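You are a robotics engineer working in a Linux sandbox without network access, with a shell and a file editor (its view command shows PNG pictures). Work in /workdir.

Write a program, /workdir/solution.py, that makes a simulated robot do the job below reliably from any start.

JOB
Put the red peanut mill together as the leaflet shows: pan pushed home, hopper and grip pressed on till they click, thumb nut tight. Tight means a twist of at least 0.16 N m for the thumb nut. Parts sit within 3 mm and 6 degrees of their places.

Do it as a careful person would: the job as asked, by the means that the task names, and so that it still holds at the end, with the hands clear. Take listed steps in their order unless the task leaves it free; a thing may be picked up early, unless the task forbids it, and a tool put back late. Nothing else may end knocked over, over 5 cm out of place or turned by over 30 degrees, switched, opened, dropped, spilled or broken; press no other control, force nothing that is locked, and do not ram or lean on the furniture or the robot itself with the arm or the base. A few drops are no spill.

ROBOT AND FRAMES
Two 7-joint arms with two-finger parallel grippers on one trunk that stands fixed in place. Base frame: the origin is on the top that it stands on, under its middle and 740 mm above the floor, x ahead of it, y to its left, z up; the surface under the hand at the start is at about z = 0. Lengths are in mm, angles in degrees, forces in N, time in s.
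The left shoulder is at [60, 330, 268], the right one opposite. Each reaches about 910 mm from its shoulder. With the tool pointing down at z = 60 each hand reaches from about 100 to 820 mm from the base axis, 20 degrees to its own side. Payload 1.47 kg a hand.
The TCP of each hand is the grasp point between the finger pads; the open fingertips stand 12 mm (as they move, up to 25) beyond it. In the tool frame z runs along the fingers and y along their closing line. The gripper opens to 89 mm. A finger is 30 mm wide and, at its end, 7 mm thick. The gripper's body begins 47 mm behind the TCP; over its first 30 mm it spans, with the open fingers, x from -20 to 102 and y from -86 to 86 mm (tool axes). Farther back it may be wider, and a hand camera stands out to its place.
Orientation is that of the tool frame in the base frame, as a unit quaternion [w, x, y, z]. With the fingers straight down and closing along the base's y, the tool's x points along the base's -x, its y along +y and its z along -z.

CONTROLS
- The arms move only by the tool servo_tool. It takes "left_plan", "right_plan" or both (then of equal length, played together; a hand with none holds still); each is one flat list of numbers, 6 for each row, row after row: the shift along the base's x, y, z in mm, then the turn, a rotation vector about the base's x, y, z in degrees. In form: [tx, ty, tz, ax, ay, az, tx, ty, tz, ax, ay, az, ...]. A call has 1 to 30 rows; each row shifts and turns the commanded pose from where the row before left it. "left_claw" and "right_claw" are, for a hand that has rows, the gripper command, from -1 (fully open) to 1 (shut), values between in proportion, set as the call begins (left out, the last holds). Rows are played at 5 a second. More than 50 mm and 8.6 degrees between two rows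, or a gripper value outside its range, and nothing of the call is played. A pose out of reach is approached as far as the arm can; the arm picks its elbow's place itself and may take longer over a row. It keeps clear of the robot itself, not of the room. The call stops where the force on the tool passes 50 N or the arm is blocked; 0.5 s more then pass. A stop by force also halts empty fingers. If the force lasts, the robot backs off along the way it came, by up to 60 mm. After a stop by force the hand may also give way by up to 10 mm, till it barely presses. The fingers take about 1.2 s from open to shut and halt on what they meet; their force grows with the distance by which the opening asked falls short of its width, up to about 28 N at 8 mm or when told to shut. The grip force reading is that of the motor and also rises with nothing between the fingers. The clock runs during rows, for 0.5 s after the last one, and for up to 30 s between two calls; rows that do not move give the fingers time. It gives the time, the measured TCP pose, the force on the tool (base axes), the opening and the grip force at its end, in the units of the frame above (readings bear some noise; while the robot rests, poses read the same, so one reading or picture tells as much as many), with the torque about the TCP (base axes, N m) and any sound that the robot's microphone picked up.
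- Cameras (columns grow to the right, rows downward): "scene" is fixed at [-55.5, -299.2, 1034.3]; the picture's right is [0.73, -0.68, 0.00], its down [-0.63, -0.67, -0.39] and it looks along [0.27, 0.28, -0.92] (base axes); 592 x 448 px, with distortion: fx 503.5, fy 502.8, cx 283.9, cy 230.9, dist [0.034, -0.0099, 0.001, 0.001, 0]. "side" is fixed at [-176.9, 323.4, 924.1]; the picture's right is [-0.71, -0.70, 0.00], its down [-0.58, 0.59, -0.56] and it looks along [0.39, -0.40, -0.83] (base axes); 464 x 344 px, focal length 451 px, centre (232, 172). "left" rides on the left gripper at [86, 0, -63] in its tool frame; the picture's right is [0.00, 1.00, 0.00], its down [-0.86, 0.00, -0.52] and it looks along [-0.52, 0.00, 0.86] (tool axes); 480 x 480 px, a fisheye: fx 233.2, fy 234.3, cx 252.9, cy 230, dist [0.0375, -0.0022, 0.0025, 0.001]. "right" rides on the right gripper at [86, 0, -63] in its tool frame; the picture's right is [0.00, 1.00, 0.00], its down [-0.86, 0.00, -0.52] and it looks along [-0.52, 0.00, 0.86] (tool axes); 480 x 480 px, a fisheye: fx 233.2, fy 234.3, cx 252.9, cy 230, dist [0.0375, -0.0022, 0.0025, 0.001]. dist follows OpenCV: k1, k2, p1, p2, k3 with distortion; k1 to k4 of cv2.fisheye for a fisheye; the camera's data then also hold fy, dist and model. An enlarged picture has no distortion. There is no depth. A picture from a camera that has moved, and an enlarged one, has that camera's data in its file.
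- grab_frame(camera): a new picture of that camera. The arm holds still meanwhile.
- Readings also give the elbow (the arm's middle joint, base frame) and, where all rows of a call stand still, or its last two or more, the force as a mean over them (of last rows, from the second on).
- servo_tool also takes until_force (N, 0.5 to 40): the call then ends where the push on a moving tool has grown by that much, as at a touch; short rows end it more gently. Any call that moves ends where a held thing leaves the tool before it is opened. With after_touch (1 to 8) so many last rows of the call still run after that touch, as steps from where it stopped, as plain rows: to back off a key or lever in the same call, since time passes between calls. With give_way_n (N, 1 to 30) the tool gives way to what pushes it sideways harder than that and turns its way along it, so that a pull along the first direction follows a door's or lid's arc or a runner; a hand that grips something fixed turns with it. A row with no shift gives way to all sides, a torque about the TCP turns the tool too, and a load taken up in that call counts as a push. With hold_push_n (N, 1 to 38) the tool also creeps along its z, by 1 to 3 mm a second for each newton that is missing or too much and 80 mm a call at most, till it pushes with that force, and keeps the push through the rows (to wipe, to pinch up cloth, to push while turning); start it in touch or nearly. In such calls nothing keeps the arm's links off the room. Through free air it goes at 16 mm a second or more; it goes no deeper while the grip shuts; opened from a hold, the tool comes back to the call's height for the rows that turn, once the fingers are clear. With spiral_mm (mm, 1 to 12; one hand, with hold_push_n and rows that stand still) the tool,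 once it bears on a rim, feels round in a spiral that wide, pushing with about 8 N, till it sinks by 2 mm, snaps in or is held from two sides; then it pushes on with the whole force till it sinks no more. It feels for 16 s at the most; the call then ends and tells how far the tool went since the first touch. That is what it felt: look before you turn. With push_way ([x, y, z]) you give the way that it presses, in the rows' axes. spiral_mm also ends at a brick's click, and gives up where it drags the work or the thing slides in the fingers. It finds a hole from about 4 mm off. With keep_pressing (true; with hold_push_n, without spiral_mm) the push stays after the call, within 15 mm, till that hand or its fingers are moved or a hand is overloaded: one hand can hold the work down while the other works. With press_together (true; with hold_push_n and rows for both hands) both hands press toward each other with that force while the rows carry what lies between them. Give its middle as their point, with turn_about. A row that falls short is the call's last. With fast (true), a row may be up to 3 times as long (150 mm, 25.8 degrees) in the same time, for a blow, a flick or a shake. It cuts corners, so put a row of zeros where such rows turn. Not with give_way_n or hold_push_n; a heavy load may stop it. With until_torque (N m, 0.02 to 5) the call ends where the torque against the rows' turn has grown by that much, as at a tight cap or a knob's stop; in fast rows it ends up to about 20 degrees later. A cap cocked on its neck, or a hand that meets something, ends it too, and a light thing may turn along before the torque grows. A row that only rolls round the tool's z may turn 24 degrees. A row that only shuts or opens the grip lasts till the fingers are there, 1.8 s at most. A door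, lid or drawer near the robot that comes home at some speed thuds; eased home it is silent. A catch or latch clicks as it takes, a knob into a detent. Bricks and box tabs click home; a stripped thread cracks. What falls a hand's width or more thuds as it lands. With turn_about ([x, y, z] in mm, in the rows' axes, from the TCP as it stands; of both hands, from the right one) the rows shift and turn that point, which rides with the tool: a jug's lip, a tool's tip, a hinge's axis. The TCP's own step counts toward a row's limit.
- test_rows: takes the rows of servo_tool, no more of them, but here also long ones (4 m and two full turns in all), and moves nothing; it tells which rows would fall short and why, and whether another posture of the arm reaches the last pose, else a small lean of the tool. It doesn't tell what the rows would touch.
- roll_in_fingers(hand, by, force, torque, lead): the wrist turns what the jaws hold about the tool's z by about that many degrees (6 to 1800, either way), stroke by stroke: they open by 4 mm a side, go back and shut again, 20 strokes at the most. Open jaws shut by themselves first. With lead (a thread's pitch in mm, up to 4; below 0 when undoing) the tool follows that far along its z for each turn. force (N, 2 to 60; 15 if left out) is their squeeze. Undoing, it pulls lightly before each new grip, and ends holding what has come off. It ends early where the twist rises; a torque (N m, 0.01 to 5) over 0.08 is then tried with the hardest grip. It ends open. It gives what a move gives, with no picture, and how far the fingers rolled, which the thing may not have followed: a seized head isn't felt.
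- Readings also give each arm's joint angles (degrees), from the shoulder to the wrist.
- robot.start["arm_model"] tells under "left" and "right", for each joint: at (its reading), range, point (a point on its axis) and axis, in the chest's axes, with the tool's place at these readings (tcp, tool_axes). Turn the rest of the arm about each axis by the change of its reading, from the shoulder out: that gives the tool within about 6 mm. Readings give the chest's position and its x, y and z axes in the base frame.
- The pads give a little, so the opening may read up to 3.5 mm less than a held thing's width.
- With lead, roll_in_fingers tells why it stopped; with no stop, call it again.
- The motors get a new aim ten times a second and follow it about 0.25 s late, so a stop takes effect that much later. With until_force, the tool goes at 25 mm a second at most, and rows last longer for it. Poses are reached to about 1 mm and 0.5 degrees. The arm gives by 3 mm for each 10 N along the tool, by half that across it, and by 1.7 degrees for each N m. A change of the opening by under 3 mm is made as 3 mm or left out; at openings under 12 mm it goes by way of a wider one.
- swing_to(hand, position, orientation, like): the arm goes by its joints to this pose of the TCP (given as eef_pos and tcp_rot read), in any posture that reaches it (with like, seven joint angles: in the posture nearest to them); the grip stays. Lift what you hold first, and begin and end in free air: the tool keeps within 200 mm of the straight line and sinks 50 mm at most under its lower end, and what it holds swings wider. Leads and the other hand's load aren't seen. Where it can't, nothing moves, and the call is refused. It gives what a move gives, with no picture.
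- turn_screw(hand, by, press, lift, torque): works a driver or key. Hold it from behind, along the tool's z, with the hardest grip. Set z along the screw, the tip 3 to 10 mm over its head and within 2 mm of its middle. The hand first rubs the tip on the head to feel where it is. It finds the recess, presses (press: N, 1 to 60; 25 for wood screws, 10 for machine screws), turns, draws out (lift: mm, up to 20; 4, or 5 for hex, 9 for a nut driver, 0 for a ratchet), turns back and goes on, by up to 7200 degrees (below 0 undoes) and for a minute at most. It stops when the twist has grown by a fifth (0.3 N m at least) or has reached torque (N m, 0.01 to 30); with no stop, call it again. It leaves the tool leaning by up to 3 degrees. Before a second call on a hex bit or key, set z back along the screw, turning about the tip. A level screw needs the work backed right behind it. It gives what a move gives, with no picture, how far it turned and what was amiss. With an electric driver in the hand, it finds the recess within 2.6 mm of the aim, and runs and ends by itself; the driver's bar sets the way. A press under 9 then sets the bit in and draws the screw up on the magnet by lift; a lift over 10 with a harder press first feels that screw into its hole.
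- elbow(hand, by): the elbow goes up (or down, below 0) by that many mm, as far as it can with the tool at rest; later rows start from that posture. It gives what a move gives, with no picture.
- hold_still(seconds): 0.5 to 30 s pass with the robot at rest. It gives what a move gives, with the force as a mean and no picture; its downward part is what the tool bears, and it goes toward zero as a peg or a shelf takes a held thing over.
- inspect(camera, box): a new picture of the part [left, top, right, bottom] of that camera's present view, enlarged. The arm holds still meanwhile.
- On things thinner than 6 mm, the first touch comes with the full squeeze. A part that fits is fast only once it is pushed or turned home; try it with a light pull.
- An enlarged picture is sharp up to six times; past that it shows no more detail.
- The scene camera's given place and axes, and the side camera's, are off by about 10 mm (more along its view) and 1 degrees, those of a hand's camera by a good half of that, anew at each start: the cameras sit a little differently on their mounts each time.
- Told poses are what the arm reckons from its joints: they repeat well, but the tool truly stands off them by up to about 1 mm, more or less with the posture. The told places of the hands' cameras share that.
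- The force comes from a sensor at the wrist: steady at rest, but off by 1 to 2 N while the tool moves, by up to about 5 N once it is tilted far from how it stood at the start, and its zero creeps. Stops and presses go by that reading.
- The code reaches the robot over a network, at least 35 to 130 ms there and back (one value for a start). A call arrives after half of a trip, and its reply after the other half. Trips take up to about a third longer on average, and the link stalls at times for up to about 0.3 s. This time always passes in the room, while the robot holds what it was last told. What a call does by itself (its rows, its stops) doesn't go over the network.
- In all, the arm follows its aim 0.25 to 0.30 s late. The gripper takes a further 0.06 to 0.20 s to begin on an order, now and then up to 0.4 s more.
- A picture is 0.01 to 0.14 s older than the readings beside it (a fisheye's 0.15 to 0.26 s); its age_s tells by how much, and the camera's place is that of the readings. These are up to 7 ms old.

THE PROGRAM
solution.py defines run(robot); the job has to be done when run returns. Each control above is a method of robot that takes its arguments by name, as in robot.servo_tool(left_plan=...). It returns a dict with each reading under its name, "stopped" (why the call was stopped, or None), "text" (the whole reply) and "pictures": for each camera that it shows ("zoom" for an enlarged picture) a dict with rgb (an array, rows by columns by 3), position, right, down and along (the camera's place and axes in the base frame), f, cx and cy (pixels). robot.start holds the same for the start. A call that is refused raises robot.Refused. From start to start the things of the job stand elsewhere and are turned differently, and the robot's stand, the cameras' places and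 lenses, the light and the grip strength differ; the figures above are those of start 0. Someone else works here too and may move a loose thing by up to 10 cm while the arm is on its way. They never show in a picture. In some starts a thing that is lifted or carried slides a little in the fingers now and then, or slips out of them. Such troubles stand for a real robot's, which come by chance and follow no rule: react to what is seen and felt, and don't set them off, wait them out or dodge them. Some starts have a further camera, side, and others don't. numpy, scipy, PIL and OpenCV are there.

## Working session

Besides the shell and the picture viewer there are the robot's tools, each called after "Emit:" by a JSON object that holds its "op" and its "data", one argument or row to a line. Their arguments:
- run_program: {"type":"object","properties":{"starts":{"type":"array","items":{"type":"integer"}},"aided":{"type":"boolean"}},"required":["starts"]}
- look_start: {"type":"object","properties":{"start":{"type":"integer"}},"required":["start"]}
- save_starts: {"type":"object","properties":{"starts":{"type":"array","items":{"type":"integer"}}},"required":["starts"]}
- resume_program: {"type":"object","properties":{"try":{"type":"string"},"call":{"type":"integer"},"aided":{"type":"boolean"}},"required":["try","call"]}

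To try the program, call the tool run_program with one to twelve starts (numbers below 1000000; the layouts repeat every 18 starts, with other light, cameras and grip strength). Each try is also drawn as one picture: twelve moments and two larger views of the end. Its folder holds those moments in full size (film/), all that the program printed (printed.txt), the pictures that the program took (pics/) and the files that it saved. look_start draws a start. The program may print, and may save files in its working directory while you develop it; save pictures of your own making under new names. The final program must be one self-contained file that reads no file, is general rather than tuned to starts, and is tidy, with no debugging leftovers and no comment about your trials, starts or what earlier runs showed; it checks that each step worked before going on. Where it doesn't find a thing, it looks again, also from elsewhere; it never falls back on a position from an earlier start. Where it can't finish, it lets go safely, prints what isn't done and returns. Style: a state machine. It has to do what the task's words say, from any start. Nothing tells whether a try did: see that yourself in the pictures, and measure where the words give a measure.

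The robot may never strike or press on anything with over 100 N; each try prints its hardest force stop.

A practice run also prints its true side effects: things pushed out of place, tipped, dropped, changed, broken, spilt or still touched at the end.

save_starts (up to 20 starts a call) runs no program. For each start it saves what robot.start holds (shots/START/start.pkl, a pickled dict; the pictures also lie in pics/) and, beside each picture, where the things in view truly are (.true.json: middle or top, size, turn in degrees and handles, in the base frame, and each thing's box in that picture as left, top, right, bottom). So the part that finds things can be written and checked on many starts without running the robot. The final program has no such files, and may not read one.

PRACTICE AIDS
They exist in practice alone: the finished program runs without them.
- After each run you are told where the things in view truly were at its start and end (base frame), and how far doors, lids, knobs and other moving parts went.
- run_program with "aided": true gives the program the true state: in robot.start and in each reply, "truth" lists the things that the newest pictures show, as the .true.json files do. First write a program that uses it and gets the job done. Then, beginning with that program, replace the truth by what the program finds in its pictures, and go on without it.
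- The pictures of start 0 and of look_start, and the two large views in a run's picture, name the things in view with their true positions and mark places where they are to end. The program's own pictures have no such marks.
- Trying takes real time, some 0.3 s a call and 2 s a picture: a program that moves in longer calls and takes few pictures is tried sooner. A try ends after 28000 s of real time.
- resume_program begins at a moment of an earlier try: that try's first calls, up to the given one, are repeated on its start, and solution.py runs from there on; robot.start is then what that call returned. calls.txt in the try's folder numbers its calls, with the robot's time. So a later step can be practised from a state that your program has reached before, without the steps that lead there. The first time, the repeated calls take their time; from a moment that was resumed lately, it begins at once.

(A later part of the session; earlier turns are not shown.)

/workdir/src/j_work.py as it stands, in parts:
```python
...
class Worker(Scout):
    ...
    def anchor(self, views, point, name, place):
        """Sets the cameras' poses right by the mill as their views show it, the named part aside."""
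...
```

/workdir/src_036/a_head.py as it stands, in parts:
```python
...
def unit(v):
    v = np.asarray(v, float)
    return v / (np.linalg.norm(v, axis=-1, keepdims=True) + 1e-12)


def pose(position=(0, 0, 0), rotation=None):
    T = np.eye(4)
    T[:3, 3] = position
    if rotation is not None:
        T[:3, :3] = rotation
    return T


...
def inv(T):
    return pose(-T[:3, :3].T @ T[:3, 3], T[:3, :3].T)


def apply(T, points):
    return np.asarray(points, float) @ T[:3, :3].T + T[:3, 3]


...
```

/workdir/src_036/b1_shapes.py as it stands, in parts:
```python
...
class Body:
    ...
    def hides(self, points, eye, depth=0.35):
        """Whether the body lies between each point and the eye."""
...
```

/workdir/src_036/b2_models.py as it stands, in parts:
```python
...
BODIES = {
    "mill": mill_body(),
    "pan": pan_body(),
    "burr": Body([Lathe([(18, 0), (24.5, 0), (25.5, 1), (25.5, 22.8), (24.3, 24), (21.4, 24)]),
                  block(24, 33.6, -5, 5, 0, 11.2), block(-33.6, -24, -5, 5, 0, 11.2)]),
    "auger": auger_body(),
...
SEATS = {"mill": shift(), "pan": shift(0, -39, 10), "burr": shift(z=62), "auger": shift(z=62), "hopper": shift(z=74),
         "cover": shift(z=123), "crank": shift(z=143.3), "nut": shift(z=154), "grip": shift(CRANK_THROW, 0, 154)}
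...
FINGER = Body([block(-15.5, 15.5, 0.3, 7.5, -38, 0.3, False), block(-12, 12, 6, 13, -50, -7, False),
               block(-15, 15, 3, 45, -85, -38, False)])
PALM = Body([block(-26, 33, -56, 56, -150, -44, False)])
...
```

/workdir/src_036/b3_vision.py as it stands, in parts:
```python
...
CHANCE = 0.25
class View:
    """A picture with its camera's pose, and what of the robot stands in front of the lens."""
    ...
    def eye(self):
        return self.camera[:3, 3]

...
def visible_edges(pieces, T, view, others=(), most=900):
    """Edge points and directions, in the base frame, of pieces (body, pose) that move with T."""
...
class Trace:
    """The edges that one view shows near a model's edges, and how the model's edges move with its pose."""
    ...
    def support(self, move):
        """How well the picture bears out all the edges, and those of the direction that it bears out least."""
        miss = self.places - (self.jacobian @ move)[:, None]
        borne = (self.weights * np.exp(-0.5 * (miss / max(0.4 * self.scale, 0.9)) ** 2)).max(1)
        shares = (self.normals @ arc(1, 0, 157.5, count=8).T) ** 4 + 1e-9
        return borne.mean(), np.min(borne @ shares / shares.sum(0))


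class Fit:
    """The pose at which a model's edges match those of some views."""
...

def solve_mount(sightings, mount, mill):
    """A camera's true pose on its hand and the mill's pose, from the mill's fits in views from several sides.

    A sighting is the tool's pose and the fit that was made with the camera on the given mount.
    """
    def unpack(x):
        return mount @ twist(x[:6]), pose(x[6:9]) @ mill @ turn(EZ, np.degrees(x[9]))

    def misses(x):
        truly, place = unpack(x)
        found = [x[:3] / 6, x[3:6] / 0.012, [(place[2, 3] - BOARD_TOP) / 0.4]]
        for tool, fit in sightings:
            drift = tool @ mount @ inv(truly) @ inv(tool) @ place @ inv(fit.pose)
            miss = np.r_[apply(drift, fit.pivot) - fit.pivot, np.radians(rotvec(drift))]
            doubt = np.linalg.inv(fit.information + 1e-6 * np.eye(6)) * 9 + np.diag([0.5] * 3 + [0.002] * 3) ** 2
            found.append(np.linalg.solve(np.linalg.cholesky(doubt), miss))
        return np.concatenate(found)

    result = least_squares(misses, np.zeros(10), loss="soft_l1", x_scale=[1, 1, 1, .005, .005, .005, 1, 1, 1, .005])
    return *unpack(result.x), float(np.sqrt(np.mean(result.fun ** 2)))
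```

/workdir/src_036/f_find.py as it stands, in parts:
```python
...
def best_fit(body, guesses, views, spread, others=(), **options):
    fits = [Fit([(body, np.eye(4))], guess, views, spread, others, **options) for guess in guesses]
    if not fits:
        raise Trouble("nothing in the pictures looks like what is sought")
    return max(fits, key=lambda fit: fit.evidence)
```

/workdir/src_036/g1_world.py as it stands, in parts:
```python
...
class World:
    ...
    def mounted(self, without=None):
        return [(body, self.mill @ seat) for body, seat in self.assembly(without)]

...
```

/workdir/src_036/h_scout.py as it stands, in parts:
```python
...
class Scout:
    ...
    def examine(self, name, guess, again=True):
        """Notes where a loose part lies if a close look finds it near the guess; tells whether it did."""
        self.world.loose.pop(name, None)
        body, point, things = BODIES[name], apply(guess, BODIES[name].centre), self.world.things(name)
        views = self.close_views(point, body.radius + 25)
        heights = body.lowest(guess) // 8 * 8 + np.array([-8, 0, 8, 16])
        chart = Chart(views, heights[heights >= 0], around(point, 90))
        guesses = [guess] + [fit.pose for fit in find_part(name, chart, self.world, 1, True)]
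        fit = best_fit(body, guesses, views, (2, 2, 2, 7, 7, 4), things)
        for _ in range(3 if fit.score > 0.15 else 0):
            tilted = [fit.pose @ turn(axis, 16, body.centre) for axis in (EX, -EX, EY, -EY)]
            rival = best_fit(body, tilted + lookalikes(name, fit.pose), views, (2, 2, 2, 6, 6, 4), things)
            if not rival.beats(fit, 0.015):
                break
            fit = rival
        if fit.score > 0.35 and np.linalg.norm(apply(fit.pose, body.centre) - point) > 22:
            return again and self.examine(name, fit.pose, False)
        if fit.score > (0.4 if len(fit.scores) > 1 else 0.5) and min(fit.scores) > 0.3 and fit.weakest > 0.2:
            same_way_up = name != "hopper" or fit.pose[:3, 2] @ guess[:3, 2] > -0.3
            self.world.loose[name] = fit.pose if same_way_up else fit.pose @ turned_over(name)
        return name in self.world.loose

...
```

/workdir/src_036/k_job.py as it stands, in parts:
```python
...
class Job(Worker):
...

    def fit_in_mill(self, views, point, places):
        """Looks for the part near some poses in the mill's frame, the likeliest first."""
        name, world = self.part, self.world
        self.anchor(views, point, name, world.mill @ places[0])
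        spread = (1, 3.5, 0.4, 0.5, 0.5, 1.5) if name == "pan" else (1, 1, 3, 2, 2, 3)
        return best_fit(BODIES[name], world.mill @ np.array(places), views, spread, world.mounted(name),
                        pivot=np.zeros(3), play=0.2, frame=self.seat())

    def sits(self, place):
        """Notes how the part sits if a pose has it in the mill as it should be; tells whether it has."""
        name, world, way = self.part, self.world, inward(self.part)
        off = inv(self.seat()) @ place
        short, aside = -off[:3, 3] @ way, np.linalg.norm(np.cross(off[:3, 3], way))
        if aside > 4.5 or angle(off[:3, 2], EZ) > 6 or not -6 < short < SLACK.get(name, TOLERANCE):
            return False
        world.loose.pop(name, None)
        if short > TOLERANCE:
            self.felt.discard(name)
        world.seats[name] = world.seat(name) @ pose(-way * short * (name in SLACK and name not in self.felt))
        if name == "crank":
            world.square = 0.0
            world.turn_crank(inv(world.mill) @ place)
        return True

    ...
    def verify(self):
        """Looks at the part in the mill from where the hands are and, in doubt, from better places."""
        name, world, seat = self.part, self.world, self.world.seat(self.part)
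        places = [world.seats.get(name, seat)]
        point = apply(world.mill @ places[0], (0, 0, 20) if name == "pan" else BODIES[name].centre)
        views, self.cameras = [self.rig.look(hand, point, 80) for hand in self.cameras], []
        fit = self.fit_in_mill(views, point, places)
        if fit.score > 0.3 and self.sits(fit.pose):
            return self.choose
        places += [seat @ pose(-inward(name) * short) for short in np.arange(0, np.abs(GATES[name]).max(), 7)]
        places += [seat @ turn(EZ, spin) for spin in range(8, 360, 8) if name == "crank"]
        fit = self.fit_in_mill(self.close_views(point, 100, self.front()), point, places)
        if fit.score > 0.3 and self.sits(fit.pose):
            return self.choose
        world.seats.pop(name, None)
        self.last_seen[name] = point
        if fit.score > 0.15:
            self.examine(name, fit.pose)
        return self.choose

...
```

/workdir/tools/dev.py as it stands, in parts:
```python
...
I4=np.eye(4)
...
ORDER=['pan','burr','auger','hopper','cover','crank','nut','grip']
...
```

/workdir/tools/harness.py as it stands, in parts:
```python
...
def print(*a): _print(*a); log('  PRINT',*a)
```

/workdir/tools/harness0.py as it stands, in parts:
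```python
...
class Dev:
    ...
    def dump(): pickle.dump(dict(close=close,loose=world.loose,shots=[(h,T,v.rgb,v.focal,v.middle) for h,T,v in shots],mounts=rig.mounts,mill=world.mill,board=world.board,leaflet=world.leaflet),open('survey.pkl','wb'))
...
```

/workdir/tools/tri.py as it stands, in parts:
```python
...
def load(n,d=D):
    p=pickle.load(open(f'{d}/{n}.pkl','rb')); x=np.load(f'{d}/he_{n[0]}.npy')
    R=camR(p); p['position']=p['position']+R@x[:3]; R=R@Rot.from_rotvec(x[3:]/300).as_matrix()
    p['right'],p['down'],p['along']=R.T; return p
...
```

```bash
cd /workdir; cat > /tmp/t7.py <<'EOF'
exec(open('/workdir/tools/dev.py').read())
def views_of(d):
    out=[]
    for png,cam,fo,mid,scr in d['views']:
        v=View({'rgb':cv2.imdecode(png,1),'f':fo[0],'fy':fo[1],'cx':mid[0],'cy':mid[1]},cam,list(zip([FINGER,FINGER,PALM]*2,scr))); out.append(v)
    return out
def through(things,part,views):
    body,at=part; res=[]
    for v in views:
        rows=visible_edges(things,I4,v)
        rows=rows[body.hides(apply(inv(at),rows[:,:3]),apply(inv(at),v.eye),1.5)]
        if len(rows)>12: res.append((Trace(v,rows,at[:3,3],1.5).support(np.zeros(6))[0],len(rows)))
    return (np.average([r[0] for r in res],weights=[r[1] for r in res]),sum(r[1] for r in res)) if res else (0,0)
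from collections import defaultdict
R=defaultdict(list)
for run in sorted(glob.glob('/workdir/runs/03[67]_start*'))[int(sys.argv[1])::2]:
    for i,n in enumerate(ORDER):
        fs=sorted(glob.glob(f'{run}/*_{n}_verify.pkl'))
        if not fs or ('start70' in run and n=='cover'): continue
        d=pickle.load(open(fs[0],'rb')); views=views_of(d); things=[(BODIES[k],a) for k,a in d['others']]
        mill=[a for k,a in d['others'] if k=='mill'][0]
        f=Fit([(BODIES[n],I4)],d['pose'],views,(1,1,3,2,2,3),things,pivot=np.zeros(3),play=.2)
        R[n,'true'].append((f.score,f.weakest,*through(things,(BODIES[n],f.pose),views)))
        if i<7:
            m=ORDER[i+1]; things=things+[(BODIES[n],d['pose'] if n in('crank','pan') else mill@SEATS[n])]
            seat=mill@SEATS[m]
            if m=='grip': seat=[a for b,a in things if b is BODIES['crank']][0]@inv(SEATS['crank'])@SEATS[m]
            f=Fit([(BODIES[m],I4)],seat,views,(1,1,3,2,2,3),things,pivot=np.zeros(3),play=.2)
            R[m,'false'].append((f.score,f.weakest,*through(things,(BODIES[m],f.pose),views),(f.pose[:3,3]-seat[:3,3])[2]))
pickle.dump(dict(R),open(f'/tmp/R{sys.argv[1]}.pkl','wb'))
EOF
python3 /tmp/t7.py 0 & python3 /tmp/t7.py 1; wait; python3 - <<'EOF'
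import pickle,numpy as np
np.set_printoptions(precision=2,suppress=True,linewidth=200)
a,b=(pickle.load(open(f'/tmp/R{i}.pkl','rb')) for i in (0,1))
for k in sorted(a):
    r=np.array(a[k]+b[k]); print(k); print('  score  ',r[:,0]); print('  through',r[:,2], 'n',np.median(r[:,3]))
    if k[1]=='false': print('  dz',r[:,4].round(0))
EOF
```

```text
('auger', 'false')
  score   [0.16 0.17 0.14 0.17 0.18 0.18 0.17 0.13 0.14 0.14 0.19 0.16 0.15 0.19 0.13 0.14 0.17 0.13]
  through [0.39 0.4  0.42 0.39 0.5  0.4  0.45 0.4  0.39 0.39 0.55 0.37 0.4  0.48 0.46 0.47 0.51 0.47] n 280.5
  dz [-3.  1. -1. -5. -3.  0. -2. -2. -2. -0. -4. -1. -0. -2. -1. -1. -1. -2.]
('auger', 'true')
  score   [0.52 0.49 0.47 0.38 0.56 0.52 0.5  0.56 0.49 0.45 0.36 0.51 0.53 0.49 0.55 0.56 0.47 0.57]
  through [0.06 0.04 0.04 0.03 0.07 0.04 0.05 0.03 0.06 0.04 0.07 0.05 0.06 0.06 0.05 0.04 0.04 0.06] n 272.5
('burr', 'false')
  score   [0.18 0.2  0.3  0.22 0.3  0.16 0.19 0.26 0.29 0.25 0.2  0.32 0.42 0.22 0.3  0.33 0.18 0.11]
  through [0.49 0.37 0.2  0.43 0.27 0.24 0.39 0.46 0.21 0.25 0.31 0.   0.42 0.57 0.26 0.23 0.37 0.51] n 56.5
  dz [ -4. -10. -10.  -5. -10.  -5.  -7. -11. -10. -10.  -5.   1.   1.   4.  -9.  -9.  -5.   5.]
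('burr', 'true')
  score   [0.53 0.56 0.58 0.65 0.61 0.54 0.61 0.62 0.53 0.51 0.65 0.51 0.53 0.6  0.55 0.64 0.58 0.64]
  through [0.08 0.07 0.07 0.06 0.06 0.07 0.12 0.07 0.12 0.09 0.05 0.07 0.09 0.07 0.1  0.08 0.08 0.1 ] n 136.5
('cover', 'false')
  score   [0.34 0.37 0.41 0.38 0.41 0.39 0.38 0.38 0.38 0.37 0.41 0.37 0.38 0.38 0.38 0.42 0.38 0.36]
  through [0.25 0.35 0.37 0.3  0.35 0.27 0.41 0.3  0.31 0.31 0.35 0.28 0.26 0.26 0.38 0.38 0.23 0.38] n 237.5
  dz [ -8.  -8.  -8.  -8. -10.  -8.  -8.  -8.  -8.  -7.  -8.  -8.  -8.  -8.  -7.  -8.  -8.  -8.]
('cover', 'true')
  score   [0.56 0.54 0.56 0.55 0.61 0.52 0.57 0.57 0.61 0.61 0.57 0.54 0.63 0.55 0.61 0.54 0.53]
  through [0.06 0.02 0.03 0.03 0.03 0.02 0.03 0.05 0.03 0.04 0.05 0.02 0.04 0.04 0.04 0.05 0.02] n 321.0
('crank', 'false')
  score   [0.06 0.1  0.09 0.08 0.08 0.08 0.1  0.1  0.09 0.07 0.07 0.07 0.08 0.07 0.08 0.07 0.09]
  through [0.24 0.34 0.42 0.52 0.57 0.41 0.45 0.46 0.43 0.51 0.37 0.42 0.52 0.34 0.58 0.36 0.36] n 242.0
  dz [ 4.  5.  4.  4.  2.  3. -1.  8.  0.  3.  2.  1.  4.  3.  1. -2. -1.]
('crank', 'true')
  score   [0.53 0.59 0.58 0.49 0.57 0.48 0.54 0.55 0.52 0.59 0.58 0.52 0.63 0.51 0.56 0.56 0.59]
  through [0.05 0.04 0.03 0.03 0.04 0.05 0.05 0.04 0.03 0.04 0.05 0.05 0.05 0.05 0.05 0.05 0.04] n 224.0
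('grip', 'false')
  score   [0.14 0.12 0.06 0.11 0.11 0.11 0.11 0.1  0.11 0.14 0.15 0.11 0.11 0.1  0.12 0.07 0.13]
  through [0.47 0.49 0.4  0.59 0.56 0.52 0.47 0.52 0.59 0.6  0.51 0.46 0.6  0.6  0.57 0.38 0.5 ] n 147.0
  dz [-1.  0. -0. -1. -0.  1.  6. -1.  0. -0. -1. -0. -0.  2.  0. -1. -0.]
('grip', 'true')
  score   [0.47 0.41 0.44 0.49 0.59 0.47 0.5  0.51 0.48 0.68 0.51 0.47 0.49 0.54 0.64 0.47 0.48]
  through [0.02 0.04 0.03 0.03 0.07 0.05 0.03 0.07 0.02 0.03 0.03 0.03 0.02 0.04 0.06 0.   0.02] n 150.0
('hopper', 'false')
  score   [0.12 0.13 0.12 0.14 0.11 0.13 0.12 0.12 0.14 0.09 0.13 0.14 0.14 0.07 0.13 0.09 0.13 0.11]
  through [0.49 0.52 0.5  0.49 0.59 0.46 0.58 0.55 0.46 0.47 0.51 0.52 0.5  0.56 0.56 0.55 0.52 0.54] n 456.5
  dz [-1. -1.  1. -3. -2.  0. -1.  2. -4.  3. -1. -2. -1. -9. -1.  1.  1. -0.]
('hopper', 'true')
  score   [0.67 0.72 0.72 0.73 0.76 0.69 0.71 0.72 0.72 0.72 0.77 0.73 0.7  0.72 0.72 0.77 0.69 0.72]
  through [0.02 0.02 0.02 0.01 0.05 0.02 0.03 0.02 0.03 0.   0.03 0.03 0.03 0.03 0.01 0.02 0.01 0.02] n 544.0
('nut', 'false')
  score   [0.17 0.19 0.18 0.19 0.12 0.2  0.19 0.12 0.19 0.12 0.2  0.18 0.21 0.19 0.2  0.08 0.21]
  through [0.49 0.5  0.48 0.41 0.63 0.47 0.51 0.56 0.53 0.55 0.58 0.5  0.57 0.5  0.58 0.55 0.52] n 139.0
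  dz [-4. -6. -6. -4.  1. -6. -6. -5. -6. -5. -5. -4. -4. -3. -4.  1. -4.]
('nut', 'true')
  score   [0.64 0.7  0.64 0.52 0.61 0.55 0.68 0.61 0.52 0.62 0.64 0.62 0.66 0.57 0.63 0.64 0.65]
  through [0.05 0.05 0.04 0.04 0.08 0.06 0.04 0.08 0.04 0.07 0.05 0.06 0.04 0.05 0.03 0.03 0.05] n 144.0
('pan', 'true')
  score   [0.55 0.61 0.64 0.61 0.67 0.59 0.63 0.62 0.2  0.61 0.62 0.64 0.58 0.65 0.64 0.67 0.64 0.61]
  through [0.   0.   0.   0.   0.   0.   0.   0.   0.   0.   0.   0.01 0.24 0.12 0.   0.   0.   0.11] n 0.0
```

```bash
cd /workdir; python3 - <<'EOF'
s=open('/tmp/t7.py').read()
s=s.replace("res.append((Trace(v,rows,at[:3,3],1.5).support(np.zeros(6))[0],len(rows)))","tr=Trace(v,rows+np.r_[unit(rng.normal(size=3))*1.3,0,0,0],at[:3,3],3); res.append((max(tr.support(np.r_[m,0,0,0])[0] for m in itertools.product((-1,0,1),repeat=3)),len(rows)))").replace("len(rows)>12","len(rows)>40").replace("from collections","rng=np.random.default_rng(0)\nfrom collections")
open('/tmp/t7.py','w').write(s)
EOF
python3 /tmp/t7.py 0 & python3 /tmp/t7.py 1; wait; python3 - <<'EOF'
import pickle,numpy as np
np.set_printoptions(precision=2,suppress=True,linewidth=200)
a,b=(pickle.load(open(f'/tmp/R{i}.pkl','rb')) for i in (0,1))
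for k in sorted(a):
    r=np.array(a[k]+b[k]); print(k,'through',r[:,2], 'n',np.median(r[:,3]))
EOF
```

```text
('auger', 'false') through [0.4  0.38 0.49 0.43 0.52 0.39 0.47 0.44 0.37 0.37 0.59 0.44 0.42 0.49 0.46 0.46 0.46 0.48] n 280.5
('auger', 'true') through [0.08 0.06 0.06 0.07 0.09 0.06 0.07 0.06 0.07 0.05 0.09 0.08 0.08 0.07 0.08 0.07 0.06 0.08] n 272.5
('burr', 'false') through [0.43 0.   0.   0.49 0.   0.   0.   0.46 0.   0.26 0.   0.   0.   0.45 0.   0.   0.   0.5 ] n 0.0
('burr', 'true') through [0.12 0.11 0.09 0.08 0.11 0.07 0.13 0.09 0.19 0.12 0.1  0.1  0.12 0.12 0.14 0.09 0.11 0.11] n 136.5
('cover', 'false') through [0.56 0.63 0.6  0.35 0.4  0.38 0.57 0.56 0.61 0.5  0.55 0.47 0.46 0.43 0.44 0.56 0.44 0.4 ] n 237.5
('cover', 'true') through [0.06 0.04 0.06 0.05 0.06 0.04 0.07 0.07 0.06 0.05 0.06 0.07 0.07 0.06 0.04 0.06 0.06] n 321.0
('crank', 'false') through [0.32 0.4  0.44 0.51 0.55 0.42 0.42 0.56 0.46 0.45 0.57 0.45 0.52 0.37 0.55 0.43 0.41] n 242.0
('crank', 'true') through [0.05 0.06 0.05 0.06 0.04 0.07 0.06 0.08 0.04 0.09 0.11 0.09 0.09 0.11 0.06 0.04 0.08] n 224.0
('grip', 'false') through [0.38 0.4  0.34 0.47 0.41 0.38 0.48 0.43 0.47 0.45 0.46 0.38 0.51 0.54 0.46 0.38 0.44] n 147.0
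('grip', 'true') through [0.04 0.06 0.04 0.04 0.07 0.06 0.04 0.06 0.03 0.08 0.05 0.04 0.04 0.06 0.07 0.05 0.07] n 150.0
('hopper', 'false') through [0.5  0.49 0.48 0.46 0.5  0.4  0.49 0.53 0.4  0.47 0.49 0.52 0.45 0.53 0.48 0.49 0.48 0.46] n 456.5
('hopper', 'true') through [0.04 0.04 0.03 0.02 0.06 0.03 0.04 0.03 0.04 0.02 0.04 0.04 0.04 0.04 0.02 0.04 0.03 0.02] n 544.0
('nut', 'false') through [0.42 0.48 0.45 0.37 0.52 0.46 0.48 0.45 0.52 0.54 0.53 0.46 0.46 0.43 0.52 0.49 0.47] n 139.0
('nut', 'true') through [0.09 0.11 0.09 0.06 0.08 0.08 0.1  0.1  0.09 0.09 0.1  0.08 0.07 0.07 0.06 0.06 0.09] n 144.0
('pan', 'true') through [0.   0.   0.   0.   0.   0.   0.   0.   0.   0.   0.   0.   0.   0.22 0.   0.   0.   0.  ] n 0.0
```

```bash
cd /workdir; python3 - <<'EOF'
p='src/b3_vision.py'; s=open(p).read()
s=s.replace('''def solve_mount(''','''def shows_through(body, place, views, things):
    """Whether the views show edges of other things that the body would hide if it were there."""
    back, supports = inv(place), []
    moves = [np.r_[offset, 0, 0, 0] for offset in itertools.product((-1, 0, 1), repeat=3)]
    for view in views:
        rows = visible_edges(things, np.eye(4), view)
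        rows = rows[body.hides(apply(back, rows[:, :3]), apply(back, view.eye), 1.5)]
        if len(rows) > 40:
            trace = Trace(view, rows, place[:3, 3], 3)
            supports.append(max(trace.support(move)[0] for move in moves))
    return sum(supports) > (CHANCE + 0.03) * len(supports)


def solve_mount(''')
open(p,'w').write(s)
p='src/h_scout.py'; s=open(p).read()
s=s.replace('''        if fit.score > (0.4 if len(fit.scores) > 1 else 0.5) and min(fit.scores) > 0.3 and fit.weakest > 0.2:
''','''        clear = fit.score > (0.4 if len(fit.scores) > 1 else 0.5) and min(fit.scores) > 0.3 and fit.weakest > 0.2
        if clear and not shows_through(body, fit.pose, views, self.world.mounted(name)):
''')
open(p,'w').write(s)
p='src/k_job.py'; s=open(p).read()
old=s[s.index("    def fit_in_mill("):s.index("    def sits(")]
new='''    def fit_in_mill(self, views, point, places):
        """The part's fit, if it shows near one of some poses in the mill's frame, the likeliest first."""
        name, world = self.part, self.world
        self.anchor(views, point, name, world.mill @ places[0])
        spread = (1, 3.5, 0.4, 0.5, 0.5, 1.5) if name == "pan" else (1, 1, 3, 2, 2, 3)
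        fit = best_fit(BODIES[name], world.mill @ np.array(places), views, spread, world.mounted(name),
                       pivot=np.zeros(3), play=0.2, frame=self.seat())
        shows = fit.score > 0.15 and not shows_through(BODIES[name], fit.pose, views, world.mounted(name))
        return fit if shows else None

'''
s=s.replace(old,new).replace("if fit.score > 0.3 and self.sits(fit.pose):","if fit and fit.score > 0.3 and self.sits(fit.pose):").replace("        if fit.score > 0.15:\n            self.examine","        if fit:\n            self.examine")
open(p,'w').write(s)
EOF
cat > /tmp/t8.py <<'EOF'
exec(open('/tmp/t7.py').read().split('def through')[0])
for f in ('037_start70/0427_cover_verify','037_start70/0433_cover_examine','037_start69/'+os.path.basename(glob.glob('/workdir/runs/037_start69/*cover_verify.pkl')[0])[:-4]):
    d=pickle.load(open(f'/workdir/runs/{f}.pkl','rb')); things=[(BODIES[k],a) for k,a in d['others'] if k in ('mill','pan','burr','auger','hopper')]
    t=time.time(); print(f,shows_through(BODIES['cover'],d['pose'],views_of(d),things),time.time()-t, shows_through(BODIES['cover'],d['pose'],[],things))
EOF
python3 /tmp/t8.py; tools/mk.sh
```

```text
037_start70/0427_cover_verify True 0.185776948928833 False
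037_start70/0433_cover_examine True 0.17961668968200684 False
037_start69/0351_cover_verify False 0.17549729347229004 False
built
```

Emit:
{"op": "run_program", "data": {
  "starts": [72,73,74,75,76,77,78,79,80,81,82,83]
}}

```text
start 72: the program ran to its end; ended at 1036 s after 539 calls; force stops 0; side effects: none; picture: runs/038_start72/film.png
truly, at the start (base frame, mm): peanut mill middle [244.0, -20.0, 90.0], turned -91.0 degrees; catch pan middle [140.0, 167.0, 23.0], turned -60.0 degrees; ring burr middle [91.0, -144.0, 12.0], turned -47.0 degrees; auger middle [250.0, -306.0, 54.0], turned 122.0 degrees; hopper cover middle [378.0, 222.0, 17.0], turned 101.0 degrees; crank middle [363.0, -169.0, 29.0], turned -107.0 degrees; hopper middle [229.0, 263.0, 36.0], turned -175.0 degrees; thumb nut middle [380.0, 114.0, 16.0], turned 69.0 degrees; crank grip middle [356.0, -417.0, 14.0], turned -99.0 degrees; mill leaflet middle [558.0, -130.0, 133.0], turned -89.0 degrees; mill board middle [294.0, -21.0, 12.0], turned -91.0 degrees
truly, at the end (base frame, mm): peanut mill middle [244.0, -20.0, 90.0], turned -91.0 degrees; catch pan middle [247.0, -20.0, 36.0], turned -91.0 degrees; ring burr middle [264.0, -20.0, 82.0], turned -91.0 degrees; auger middle [264.0, -20.0, 116.0], turned 89.0 degrees; hopper cover middle [264.0, -20.0, 140.0], turned 55.0 degrees; crank middle [263.0, -56.0, 163.0], turned -92.0 degrees; hopper middle [264.0, -20.0, 110.0], turned 138.0 degrees; thumb nut middle [264.0, -20.0, 169.0], turned -120.0 degrees; crank grip middle [262.0, -96.0, 177.0], turned -92.0 degrees; mill leaflet middle [558.0, -130.0, 133.0], turned -89.0 degrees; mill board middle [294.0, -21.0, 12.0], turned -91.0 degrees
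The mill is assembled.

start 73: the program ran to its end; ended at 1006 s after 535 calls; force stops 0; side effects: none; picture: runs/038_start73/film.png
truly, at the start (base frame, mm): peanut mill middle [279.0, 64.0, 90.0], turned -94.0 degrees; catch pan middle [256.0, 202.0, 26.0], turned 51.0 degrees; ring burr middle [226.0, -110.0, 20.0], turned 179.0 degrees; auger middle [285.0, -304.0, 15.0], turned -13.0 degrees; hopper cover middle [368.0, 298.0, 17.0], turned -7.0 degrees; crank middle [452.0, -94.0, 21.0], turned -82.0 degrees; hopper middle [283.0, 349.0, 36.0], turned -138.0 degrees; thumb nut middle [464.0, 184.0, 16.0], turned 37.0 degrees; crank grip middle [437.0, -341.0, 14.0], turned 117.0 degrees; mill leaflet middle [611.0, 8.0, 133.0], turned -91.0 degrees; mill board middle [329.0, 61.0, 12.0], turned -94.0 degrees
truly, at the end (base frame, mm): peanut mill middle [279.0, 64.0, 90.0], turned -94.0 degrees; catch pan middle [282.0, 65.0, 36.0], turned -94.0 degrees; ring burr middle [299.0, 63.0, 82.0], turned 85.0 degrees; auger middle [299.0, 63.0, 116.0], turned -96.0 degrees; hopper cover middle [299.0, 63.0, 140.0], turned -41.0 degrees; crank middle [295.0, 27.0, 163.0], turned -96.0 degrees; hopper middle [299.0, 63.0, 110.0], turned 172.0 degrees; thumb nut middle [299.0, 63.0, 169.0], turned -132.0 degrees; crank grip middle [291.0, -13.0, 177.0], turned 134.0 degrees
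The mill is assembled.

start 74: the program ran to its end; ended at 1071 s after 552 calls; force stops 0; side effects: none; picture: runs/038_start74/film.png
truly, at the start (base frame, mm): peanut mill middle [285.0, 25.0, 90.0], turned -90.0 degrees; catch pan middle [205.0, 154.0, 26.0], turned 101.0 degrees; ring burr middle [301.0, -101.0, 20.0], turned -91.0 degrees; auger middle [392.0, -259.0, 54.0], turned 172.0 degrees; hopper cover middle [404.0, 283.0, 17.0], turned -101.0 degrees; crank middle [382.0, -208.0, 21.0], turned 0.0 degrees; hopper middle [254.0, 306.0, 36.0], turned -43.0 degrees; thumb nut middle [481.0, -86.0, 12.0], turned 55.0 degrees; crank grip middle [284.0, -336.0, 14.0], turned -63.0 degrees; mill board middle [335.0, 25.0, 12.0], turned -90.0 degrees; mill leaflet middle [615.0, 66.0, 133.0], turned -91.0 degrees
truly, at the end (base frame, mm): peanut mill middle [285.0, 25.0, 90.0], turned -90.0 degrees; catch pan middle [288.0, 25.0, 36.0], turned -90.0 degrees; ring burr middle [305.0, 25.0, 82.0], turned -90.0 degrees; auger middle [305.0, 25.0, 116.0], turned -179.0 degrees; hopper cover middle [305.0, 25.0, 140.0], turned -161.0 degrees; crank middle [306.0, -11.0, 163.0], turned -89.0 degrees; hopper middle [305.0, 25.0, 110.0], turned -57.0 degrees; thumb nut middle [305.0, 25.0, 169.0], turned 132.0 degrees; crank grip middle [306.0, -51.0, 177.0], turned -14.0 degrees
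The mill is assembled.

start 75: the program ran to its end; ended at 1100 s after 555 calls; force stops 0; side effects: none; picture: runs/038_start75/film.png
truly, at the start (base frame, mm): peanut mill middle [351.0, 74.0, 90.0], turned 78.0 degrees; catch pan middle [160.0, 228.0, 18.0], turned 65.0 degrees; ring burr middle [311.0, -279.0, 20.0], turned 62.0 degrees; auger middle [383.0, -307.0, 54.0], turned 171.0 degrees; hopper cover middle [419.0, 215.0, 17.0], turned -170.0 degrees; crank middle [437.0, -129.0, 21.0], turned 65.0 degrees; hopper middle [307.0, 254.0, 36.0], turned 0.0 degrees; thumb nut middle [384.0, 364.0, 8.0], turned -1.0 degrees; crank grip middle [122.0, -156.0, 14.0], turned -179.0 degrees; mill board middle [337.0, -3.0, 12.0], turned -90.0 degrees; mill leaflet middle [603.0, 41.0, 133.0], turned -88.0 degrees
truly, at the end (base frame, mm): peanut mill middle [351.0, 74.0, 90.0], turned 78.0 degrees; catch pan middle [348.0, 75.0, 36.0], turned 78.0 degrees; ring burr middle [331.0, 78.0, 82.0], turned 78.0 degrees; auger middle [331.0, 78.0, 116.0], turned 167.0 degrees; hopper cover middle [331.0, 78.0, 140.0], turned 163.0 degrees; crank middle [339.0, 114.0, 163.0], turned 77.0 degrees; hopper middle [331.0, 78.0, 110.0], turned -8.0 degrees; thumb nut middle [331.0, 78.0, 169.0], turned -148.0 degrees; crank grip middle [347.0, 153.0, 177.0], turned -83.0 degrees
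nut, carry: it has shifted in the fingers
The mill is assembled.

start 76: the program ran to its end; ended at 1044 s after 541 calls; force stops 0; side effects: none; picture: runs/038_start76/film.png
truly, at the start (base frame, mm): peanut mill middle [278.0, 34.0, 90.0], turned -94.0 degrees; catch pan middle [351.0, 189.0, 26.0], turned 64.0 degrees; ring burr middle [169.0, 193.0, 12.0], turned 135.0 degrees; auger middle [430.0, -213.0, 54.0], turned -13.0 degrees; hopper cover middle [385.0, 289.0, 17.0], turned -92.0 degrees; crank middle [233.0, -65.0, 21.0], turned 7.0 degrees; hopper middle [262.0, 307.0, 36.0], turned 17.0 degrees; thumb nut middle [451.0, 274.0, 16.0], turned -56.0 degrees; crank grip middle [221.0, -188.0, 22.0], turned 112.0 degrees; mill leaflet middle [605.0, -7.0, 133.0], turned -91.0 degrees; mill board middle [328.0, 31.0, 12.0], turned -94.0 degrees
truly, at the end (base frame, mm): peanut mill middle [279.0, 34.0, 90.0], turned -94.0 degrees; catch pan middle [281.0, 34.0, 36.0], turned -94.0 degrees; ring burr middle [299.0, 33.0, 82.0], turned 86.0 degrees; auger middle [299.0, 33.0, 116.0], turned -4.0 degrees; hopper cover middle [298.0, 33.0, 140.0], turned -127.0 degrees; crank middle [297.0, -3.0, 163.0], turned -94.0 degrees; hopper middle [298.0, 33.0, 110.0], turned -17.0 degrees; thumb nut middle [298.0, 33.0, 169.0], turned 62.0 degrees; crank grip middle [294.0, -43.0, 177.0], turned 21.0 degrees
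grip, insert: the mill isn't where it was
The mill is assembled.

start 77: the program ran to its end; ended at 1219 s after 720 calls; force stops 0; side effects: none; picture: runs/038_start77/film.png
truly, at the start (base frame, mm): peanut mill middle [290.0, -34.0, 90.0], turned -90.0 degrees; catch pan middle [278.0, 94.0, 26.0], turned -5.0 degrees; ring burr middle [185.0, -161.0, 17.0], turned -105.0 degrees; auger middle [209.0, -246.0, 54.0], turned 98.0 degrees; hopper cover middle [145.0, 120.0, 9.0], turned -49.0 degrees; crank middle [370.0, -189.0, 26.0], turned 47.0 degrees; hopper middle [420.0, 89.0, 36.0], turned -115.0 degrees; thumb nut middle [477.0, -188.0, 16.0], turned 6.0 degrees; crank grip middle [270.0, -276.0, 22.0], turned 11.0 degrees; mill leaflet middle [609.0, -13.0, 133.0], turned -91.0 degrees; mill board middle [340.0, -34.0, 12.0], turned -90.0 degrees
truly, at the end (base frame, mm): peanut mill middle [290.0, -34.0, 90.0], turned -90.0 degrees; catch pan middle [293.0, -35.0, 36.0], turned -90.0 degrees; ring burr middle [310.0, -34.0, 82.0], turned -89.0 degrees; auger middle [310.0, -34.0, 116.0], turned -149.0 degrees; hopper cover middle [75.0, 235.0, 9.0], turned 32.0 degrees; crank middle [370.0, -189.0, 26.0], turned 47.0 degrees; hopper middle [310.0, -34.0, 110.0], turned -144.0 degrees; thumb nut middle [477.0, -188.0, 16.0], turned 6.0 degrees; crank grip middle [272.0, -282.0, 22.0], turned -63.0 degrees
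burr, insert: it wouldn't go in
burr, carry: it has shifted in the fingers
burr, carry: the right arm's swing was cut short: stopped (right hand): the held thing left the tool; the commanded pose is now the measured one
auger, pick: the auger isn't in the left hand
auger, carry: the left arm's swing was cut short: stopped (left hand): the held thing left the tool; the commanded pose is now the measured one
cover, pick: the cover isn't where it was
cover, nudge: no way was found
cover, nudge: no way was found
cover, nudge: no way was found
cover, nudge: no way was found
cover, nudge: no way was found
cover, nudge: no way was found
cover, nudge: no way was found
cover, nudge: no way was found
cover, nudge: no way was found
Not done: cover, crank, nut, grip

start 78: the program ran to its end; ended at 1068 s after 567 calls; force stops 0; side effects: none; picture: runs/038_start78/film.png
truly, at the start (base frame, mm): peanut mill middle [296.0, -110.0, 90.0], turned -83.0 degrees; catch pan middle [383.0, 115.0, 26.0], turned -84.0 degrees; ring burr middle [150.0, -204.0, 16.0], turned -44.0 degrees; auger middle [436.0, -381.0, 54.0], turned -121.0 degrees; hopper cover middle [375.0, 282.0, 9.0], turned 7.0 degrees; crank middle [339.0, -268.0, 28.0], turned -56.0 degrees; hopper middle [213.0, 20.0, 36.0], turned 173.0 degrees; thumb nut middle [171.0, 102.0, 16.0], turned -33.0 degrees; crank grip middle [200.0, -308.0, 22.0], turned -113.0 degrees; mill leaflet middle [613.0, -51.0, 133.0], turned -91.0 degrees; mill board middle [311.0, -95.0, 12.0], turned -89.0 degrees
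truly, at the end (base frame, mm): peanut mill middle [297.0, -110.0, 90.0], turned -83.0 degrees; catch pan middle [299.0, -110.0, 36.0], turned -83.0 degrees; ring burr middle [317.0, -107.0, 82.0], turned -84.0 degrees; auger middle [317.0, -107.0, 116.0], turned 8.0 degrees; hopper cover middle [317.0, -107.0, 140.0], turned 14.0 degrees; crank middle [321.0, -143.0, 163.0], turned -82.0 degrees; hopper middle [316.0, -107.0, 110.0], turned 150.0 degrees; thumb nut middle [316.0, -107.0, 169.0], turned 94.0 degrees; crank grip middle [327.0, -183.0, 177.0], turned 13.0 degrees; mill board middle [311.0, -95.0, 12.0], turned -89.0 degrees; mill leaflet middle [613.0, -51.0, 133.0], turned -91.0 degrees
auger, pick: the auger isn't in the right hand
crank, pick: the crank isn't where it was
The mill is assembled.

start 79: the program ran to its end; ended at 1069 s after 586 calls; force stops 0; side effects: none; picture: runs/038_start79/film.png
truly, at the start (base frame, mm): peanut mill middle [272.0, -71.0, 90.0], turned -88.0 degrees; catch pan middle [144.0, 52.0, 22.0], turned -119.0 degrees; ring burr middle [187.0, -195.0, 20.0], turned -129.0 degrees; auger middle [341.0, -455.0, 46.0], turned -80.0 degrees; hopper cover middle [365.0, 67.0, 17.0], turned 42.0 degrees; crank middle [348.0, -245.0, 26.0], turned -91.0 degrees; hopper middle [345.0, 236.0, 36.0], turned -122.0 degrees; thumb nut middle [440.0, 198.0, 16.0], turned -52.0 degrees; crank grip middle [248.0, -397.0, 16.0], turned -141.0 degrees; mill leaflet middle [597.0, -2.0, 133.0], turned -89.0 degrees; mill board middle [322.0, -69.0, 12.0], turned -88.0 degrees
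truly, at the end (base frame, mm): peanut mill middle [272.0, -69.0, 90.0], turned -88.0 degrees; catch pan middle [275.0, -70.0, 36.0], turned -88.0 degrees; ring burr middle [292.0, -68.0, 82.0], turned -88.0 degrees; auger middle [292.0, -69.0, 116.0], turned 2.0 degrees; hopper cover middle [292.0, -69.0, 140.0], turned 29.0 degrees; crank middle [293.0, -105.0, 163.0], turned -88.0 degrees; hopper middle [292.0, -69.0, 110.0], turned -165.0 degrees; thumb nut middle [292.0, -69.0, 169.0], turned 144.0 degrees; crank grip middle [294.0, -145.0, 177.0], turned 118.0 degrees; mill board middle [322.0, -69.0, 12.0], turned -88.0 degrees
auger, insert: it wouldn't go in
The mill is assembled.

start 80: the program ran to its end; ended at 1109 s after 580 calls; force stops 0; side effects: none; picture: runs/038_start80/film.png
truly, at the start (base frame, mm): peanut mill middle [346.0, 60.0, 90.0], turned 165.0 degrees; catch pan middle [201.0, 132.0, 25.0], turned -15.0 degrees; ring burr middle [192.0, -102.0, 18.0], turned 63.0 degrees; auger middle [447.0, -147.0, 54.0], turned 94.0 degrees; hopper cover middle [440.0, 271.0, 17.0], turned -156.0 degrees; crank middle [397.0, -83.0, 29.0], turned 165.0 degrees; hopper middle [357.0, 368.0, 36.0], turned 60.0 degrees; thumb nut middle [205.0, 353.0, 12.0], turned -101.0 degrees; crank grip middle [414.0, -228.0, 16.0], turned -143.0 degrees; mill board middle [347.0, 98.0, 12.0], turned -91.0 degrees; mill leaflet middle [611.0, 66.0, 133.0], turned -91.0 degrees
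truly, at the end (base frame, mm): peanut mill middle [346.0, 59.0, 90.0], turned 165.0 degrees; catch pan middle [345.0, 57.0, 36.0], turned 165.0 degrees; ring burr middle [341.0, 40.0, 82.0], turned 165.0 degrees; auger middle [341.0, 40.0, 116.0], turned 165.0 degrees; hopper cover middle [341.0, 40.0, 140.0], turned 159.0 degrees; crank middle [306.0, 49.0, 163.0], turned 165.0 degrees; hopper middle [341.0, 40.0, 110.0], turned 12.0 degrees; thumb nut middle [341.0, 40.0, 169.0], turned 22.0 degrees; crank grip middle [267.0, 59.0, 177.0], turned 1.0 degrees
The mill is assembled.

start 81: the program ran to its end; ended at 1006 s after 556 calls; force stops 0; side effects: none; picture: runs/038_start81/film.png
truly, at the start (base frame, mm): peanut mill middle [338.0, 59.0, 90.0], turned -5.0 degrees; catch pan middle [155.0, 188.0, 24.0], turned 49.0 degrees; ring burr middle [214.0, 59.0, 20.0], turned -94.0 degrees; auger middle [285.0, -336.0, 15.0], turned 171.0 degrees; hopper cover middle [402.0, 339.0, 17.0], turned -155.0 degrees; crank middle [274.0, 215.0, 21.0], turned 110.0 degrees; hopper middle [359.0, 219.0, 36.0], turned -78.0 degrees; thumb nut middle [252.0, 431.0, 8.0], turned 37.0 degrees; crank grip middle [279.0, -150.0, 22.0], turned 156.0 degrees; mill leaflet middle [600.0, 64.0, 133.0], turned -91.0 degrees; mill board middle [310.0, 48.0, 12.0], turned -94.0 degrees
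truly, at the end (base frame, mm): peanut mill middle [338.0, 59.0, 90.0], turned -5.0 degrees; catch pan middle [338.0, 62.0, 36.0], turned -5.0 degrees; ring burr middle [340.0, 79.0, 82.0], turned -6.0 degrees; auger middle [341.0, 79.0, 116.0], turned 84.0 degrees; hopper cover middle [341.0, 79.0, 140.0], turned 155.0 degrees; crank middle [377.0, 76.0, 163.0], turned -6.0 degrees; hopper middle [340.0, 79.0, 110.0], turned -83.0 degrees; thumb nut middle [340.0, 79.0, 169.0], turned 88.0 degrees; crank grip middle [416.0, 72.0, 177.0], turned 175.0 degrees
nut, pick: the nut isn't where it was
The mill is assembled.

start 82: the program did not end by itself; ended at 631 s after 374 calls; force stops 0; side effects: none; picture: runs/038_start82/film.png
truly, at the start (base frame, mm): peanut mill middle [243.0, 15.0, 90.0], turned -92.0 degrees; catch pan middle [301.0, 130.0, 26.0], turned 92.0 degrees; ring burr middle [375.0, -305.0, 19.0], turned 145.0 degrees; auger middle [180.0, -355.0, 15.0], turned 171.0 degrees; hopper cover middle [361.0, 328.0, 15.0], turned -46.0 degrees; crank middle [244.0, -139.0, 21.0], turned 155.0 degrees; hopper middle [290.0, 237.0, 36.0], turned 80.0 degrees; thumb nut middle [394.0, 155.0, 16.0], turned 35.0 degrees; crank grip middle [388.0, -143.0, 22.0], turned -99.0 degrees; mill leaflet middle [560.0, -25.0, 133.0], turned -90.0 degrees; mill board middle [292.0, 13.0, 12.0], turned -92.0 degrees
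truly, at the end (base frame, mm): peanut mill middle [243.0, 15.0, 90.0], turned -92.0 degrees; catch pan middle [245.0, 15.0, 36.0], turned -92.0 degrees; ring burr middle [263.0, 14.0, 82.0], turned -92.0 degrees; auger middle [262.0, 14.0, 116.0], turned 14.0 degrees; hopper cover middle [361.0, 328.0, 15.0], turned -46.0 degrees; crank middle [244.0, -139.0, 21.0], turned 155.0 degrees; hopper middle [290.0, 237.0, 36.0], turned 80.0 degrees; thumb nut middle [394.0, 155.0, 16.0], turned 35.0 degrees; crank grip middle [389.0, -143.0, 22.0], turned -99.0 degrees; mill board middle [293.0, 13.0, 12.0], turned -92.0 degrees; mill leaflet middle [560.0, -25.0, 133.0], turned -90.0 degrees
burr, carry: the right arm's swing was cut short: stopped (right hand): the held thing left the tool; the commanded pose is now the measured one
auger, pick: the right hand met something on its way to the auger
auger, pick: the right hand met something on its way to the auger
auger, set_down: it has shifted in the fingers

start 83: the program ran to its end; ended at 1128 s after 604 calls; force stops 0; side effects: none; picture: runs/038_start83/film.png
truly, at the start (base frame, mm): peanut mill middle [233.0, -43.0, 90.0], turned 152.0 degrees; catch pan middle [392.0, 188.0, 26.0], turned 127.0 degrees; ring burr middle [257.0, -340.0, 19.0], turned -174.0 degrees; auger middle [262.0, -173.0, 54.0], turned 101.0 degrees; hopper cover middle [188.0, 240.0, 17.0], turned 0.0 degrees; crank middle [123.0, -187.0, 19.0], turned 2.0 degrees; hopper middle [283.0, 271.0, 36.0], turned -27.0 degrees; thumb nut middle [235.0, 171.0, 16.0], turned 102.0 degrees; crank grip middle [433.0, -262.0, 19.0], turned 16.0 degrees; mill leaflet middle [560.0, -25.0, 133.0], turned -90.0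 degrees; mill board middle [285.0, -25.0, 12.0], turned -90.0 degrees
truly, at the end (base frame, mm): peanut mill middle [233.0, -44.0, 90.0], turned 152.0 degrees; catch pan middle [232.0, -46.0, 36.0], turned 152.0 degrees; ring burr middle [224.0, -62.0, 82.0], turned 152.0 degrees; auger middle [224.0, -62.0, 116.0], turned 63.0 degrees; hopper cover middle [224.0, -62.0, 140.0], turned 48.0 degrees; crank middle [192.0, -45.0, 163.0], turned 152.0 degrees; hopper middle [224.0, -62.0, 110.0], turned -40.0 degrees; thumb nut middle [224.0, -62.0, 169.0], turned -122.0 degrees; crank grip middle [156.0, -26.0, 177.0], turned 35.0 degrees
The mill is assembled.
```

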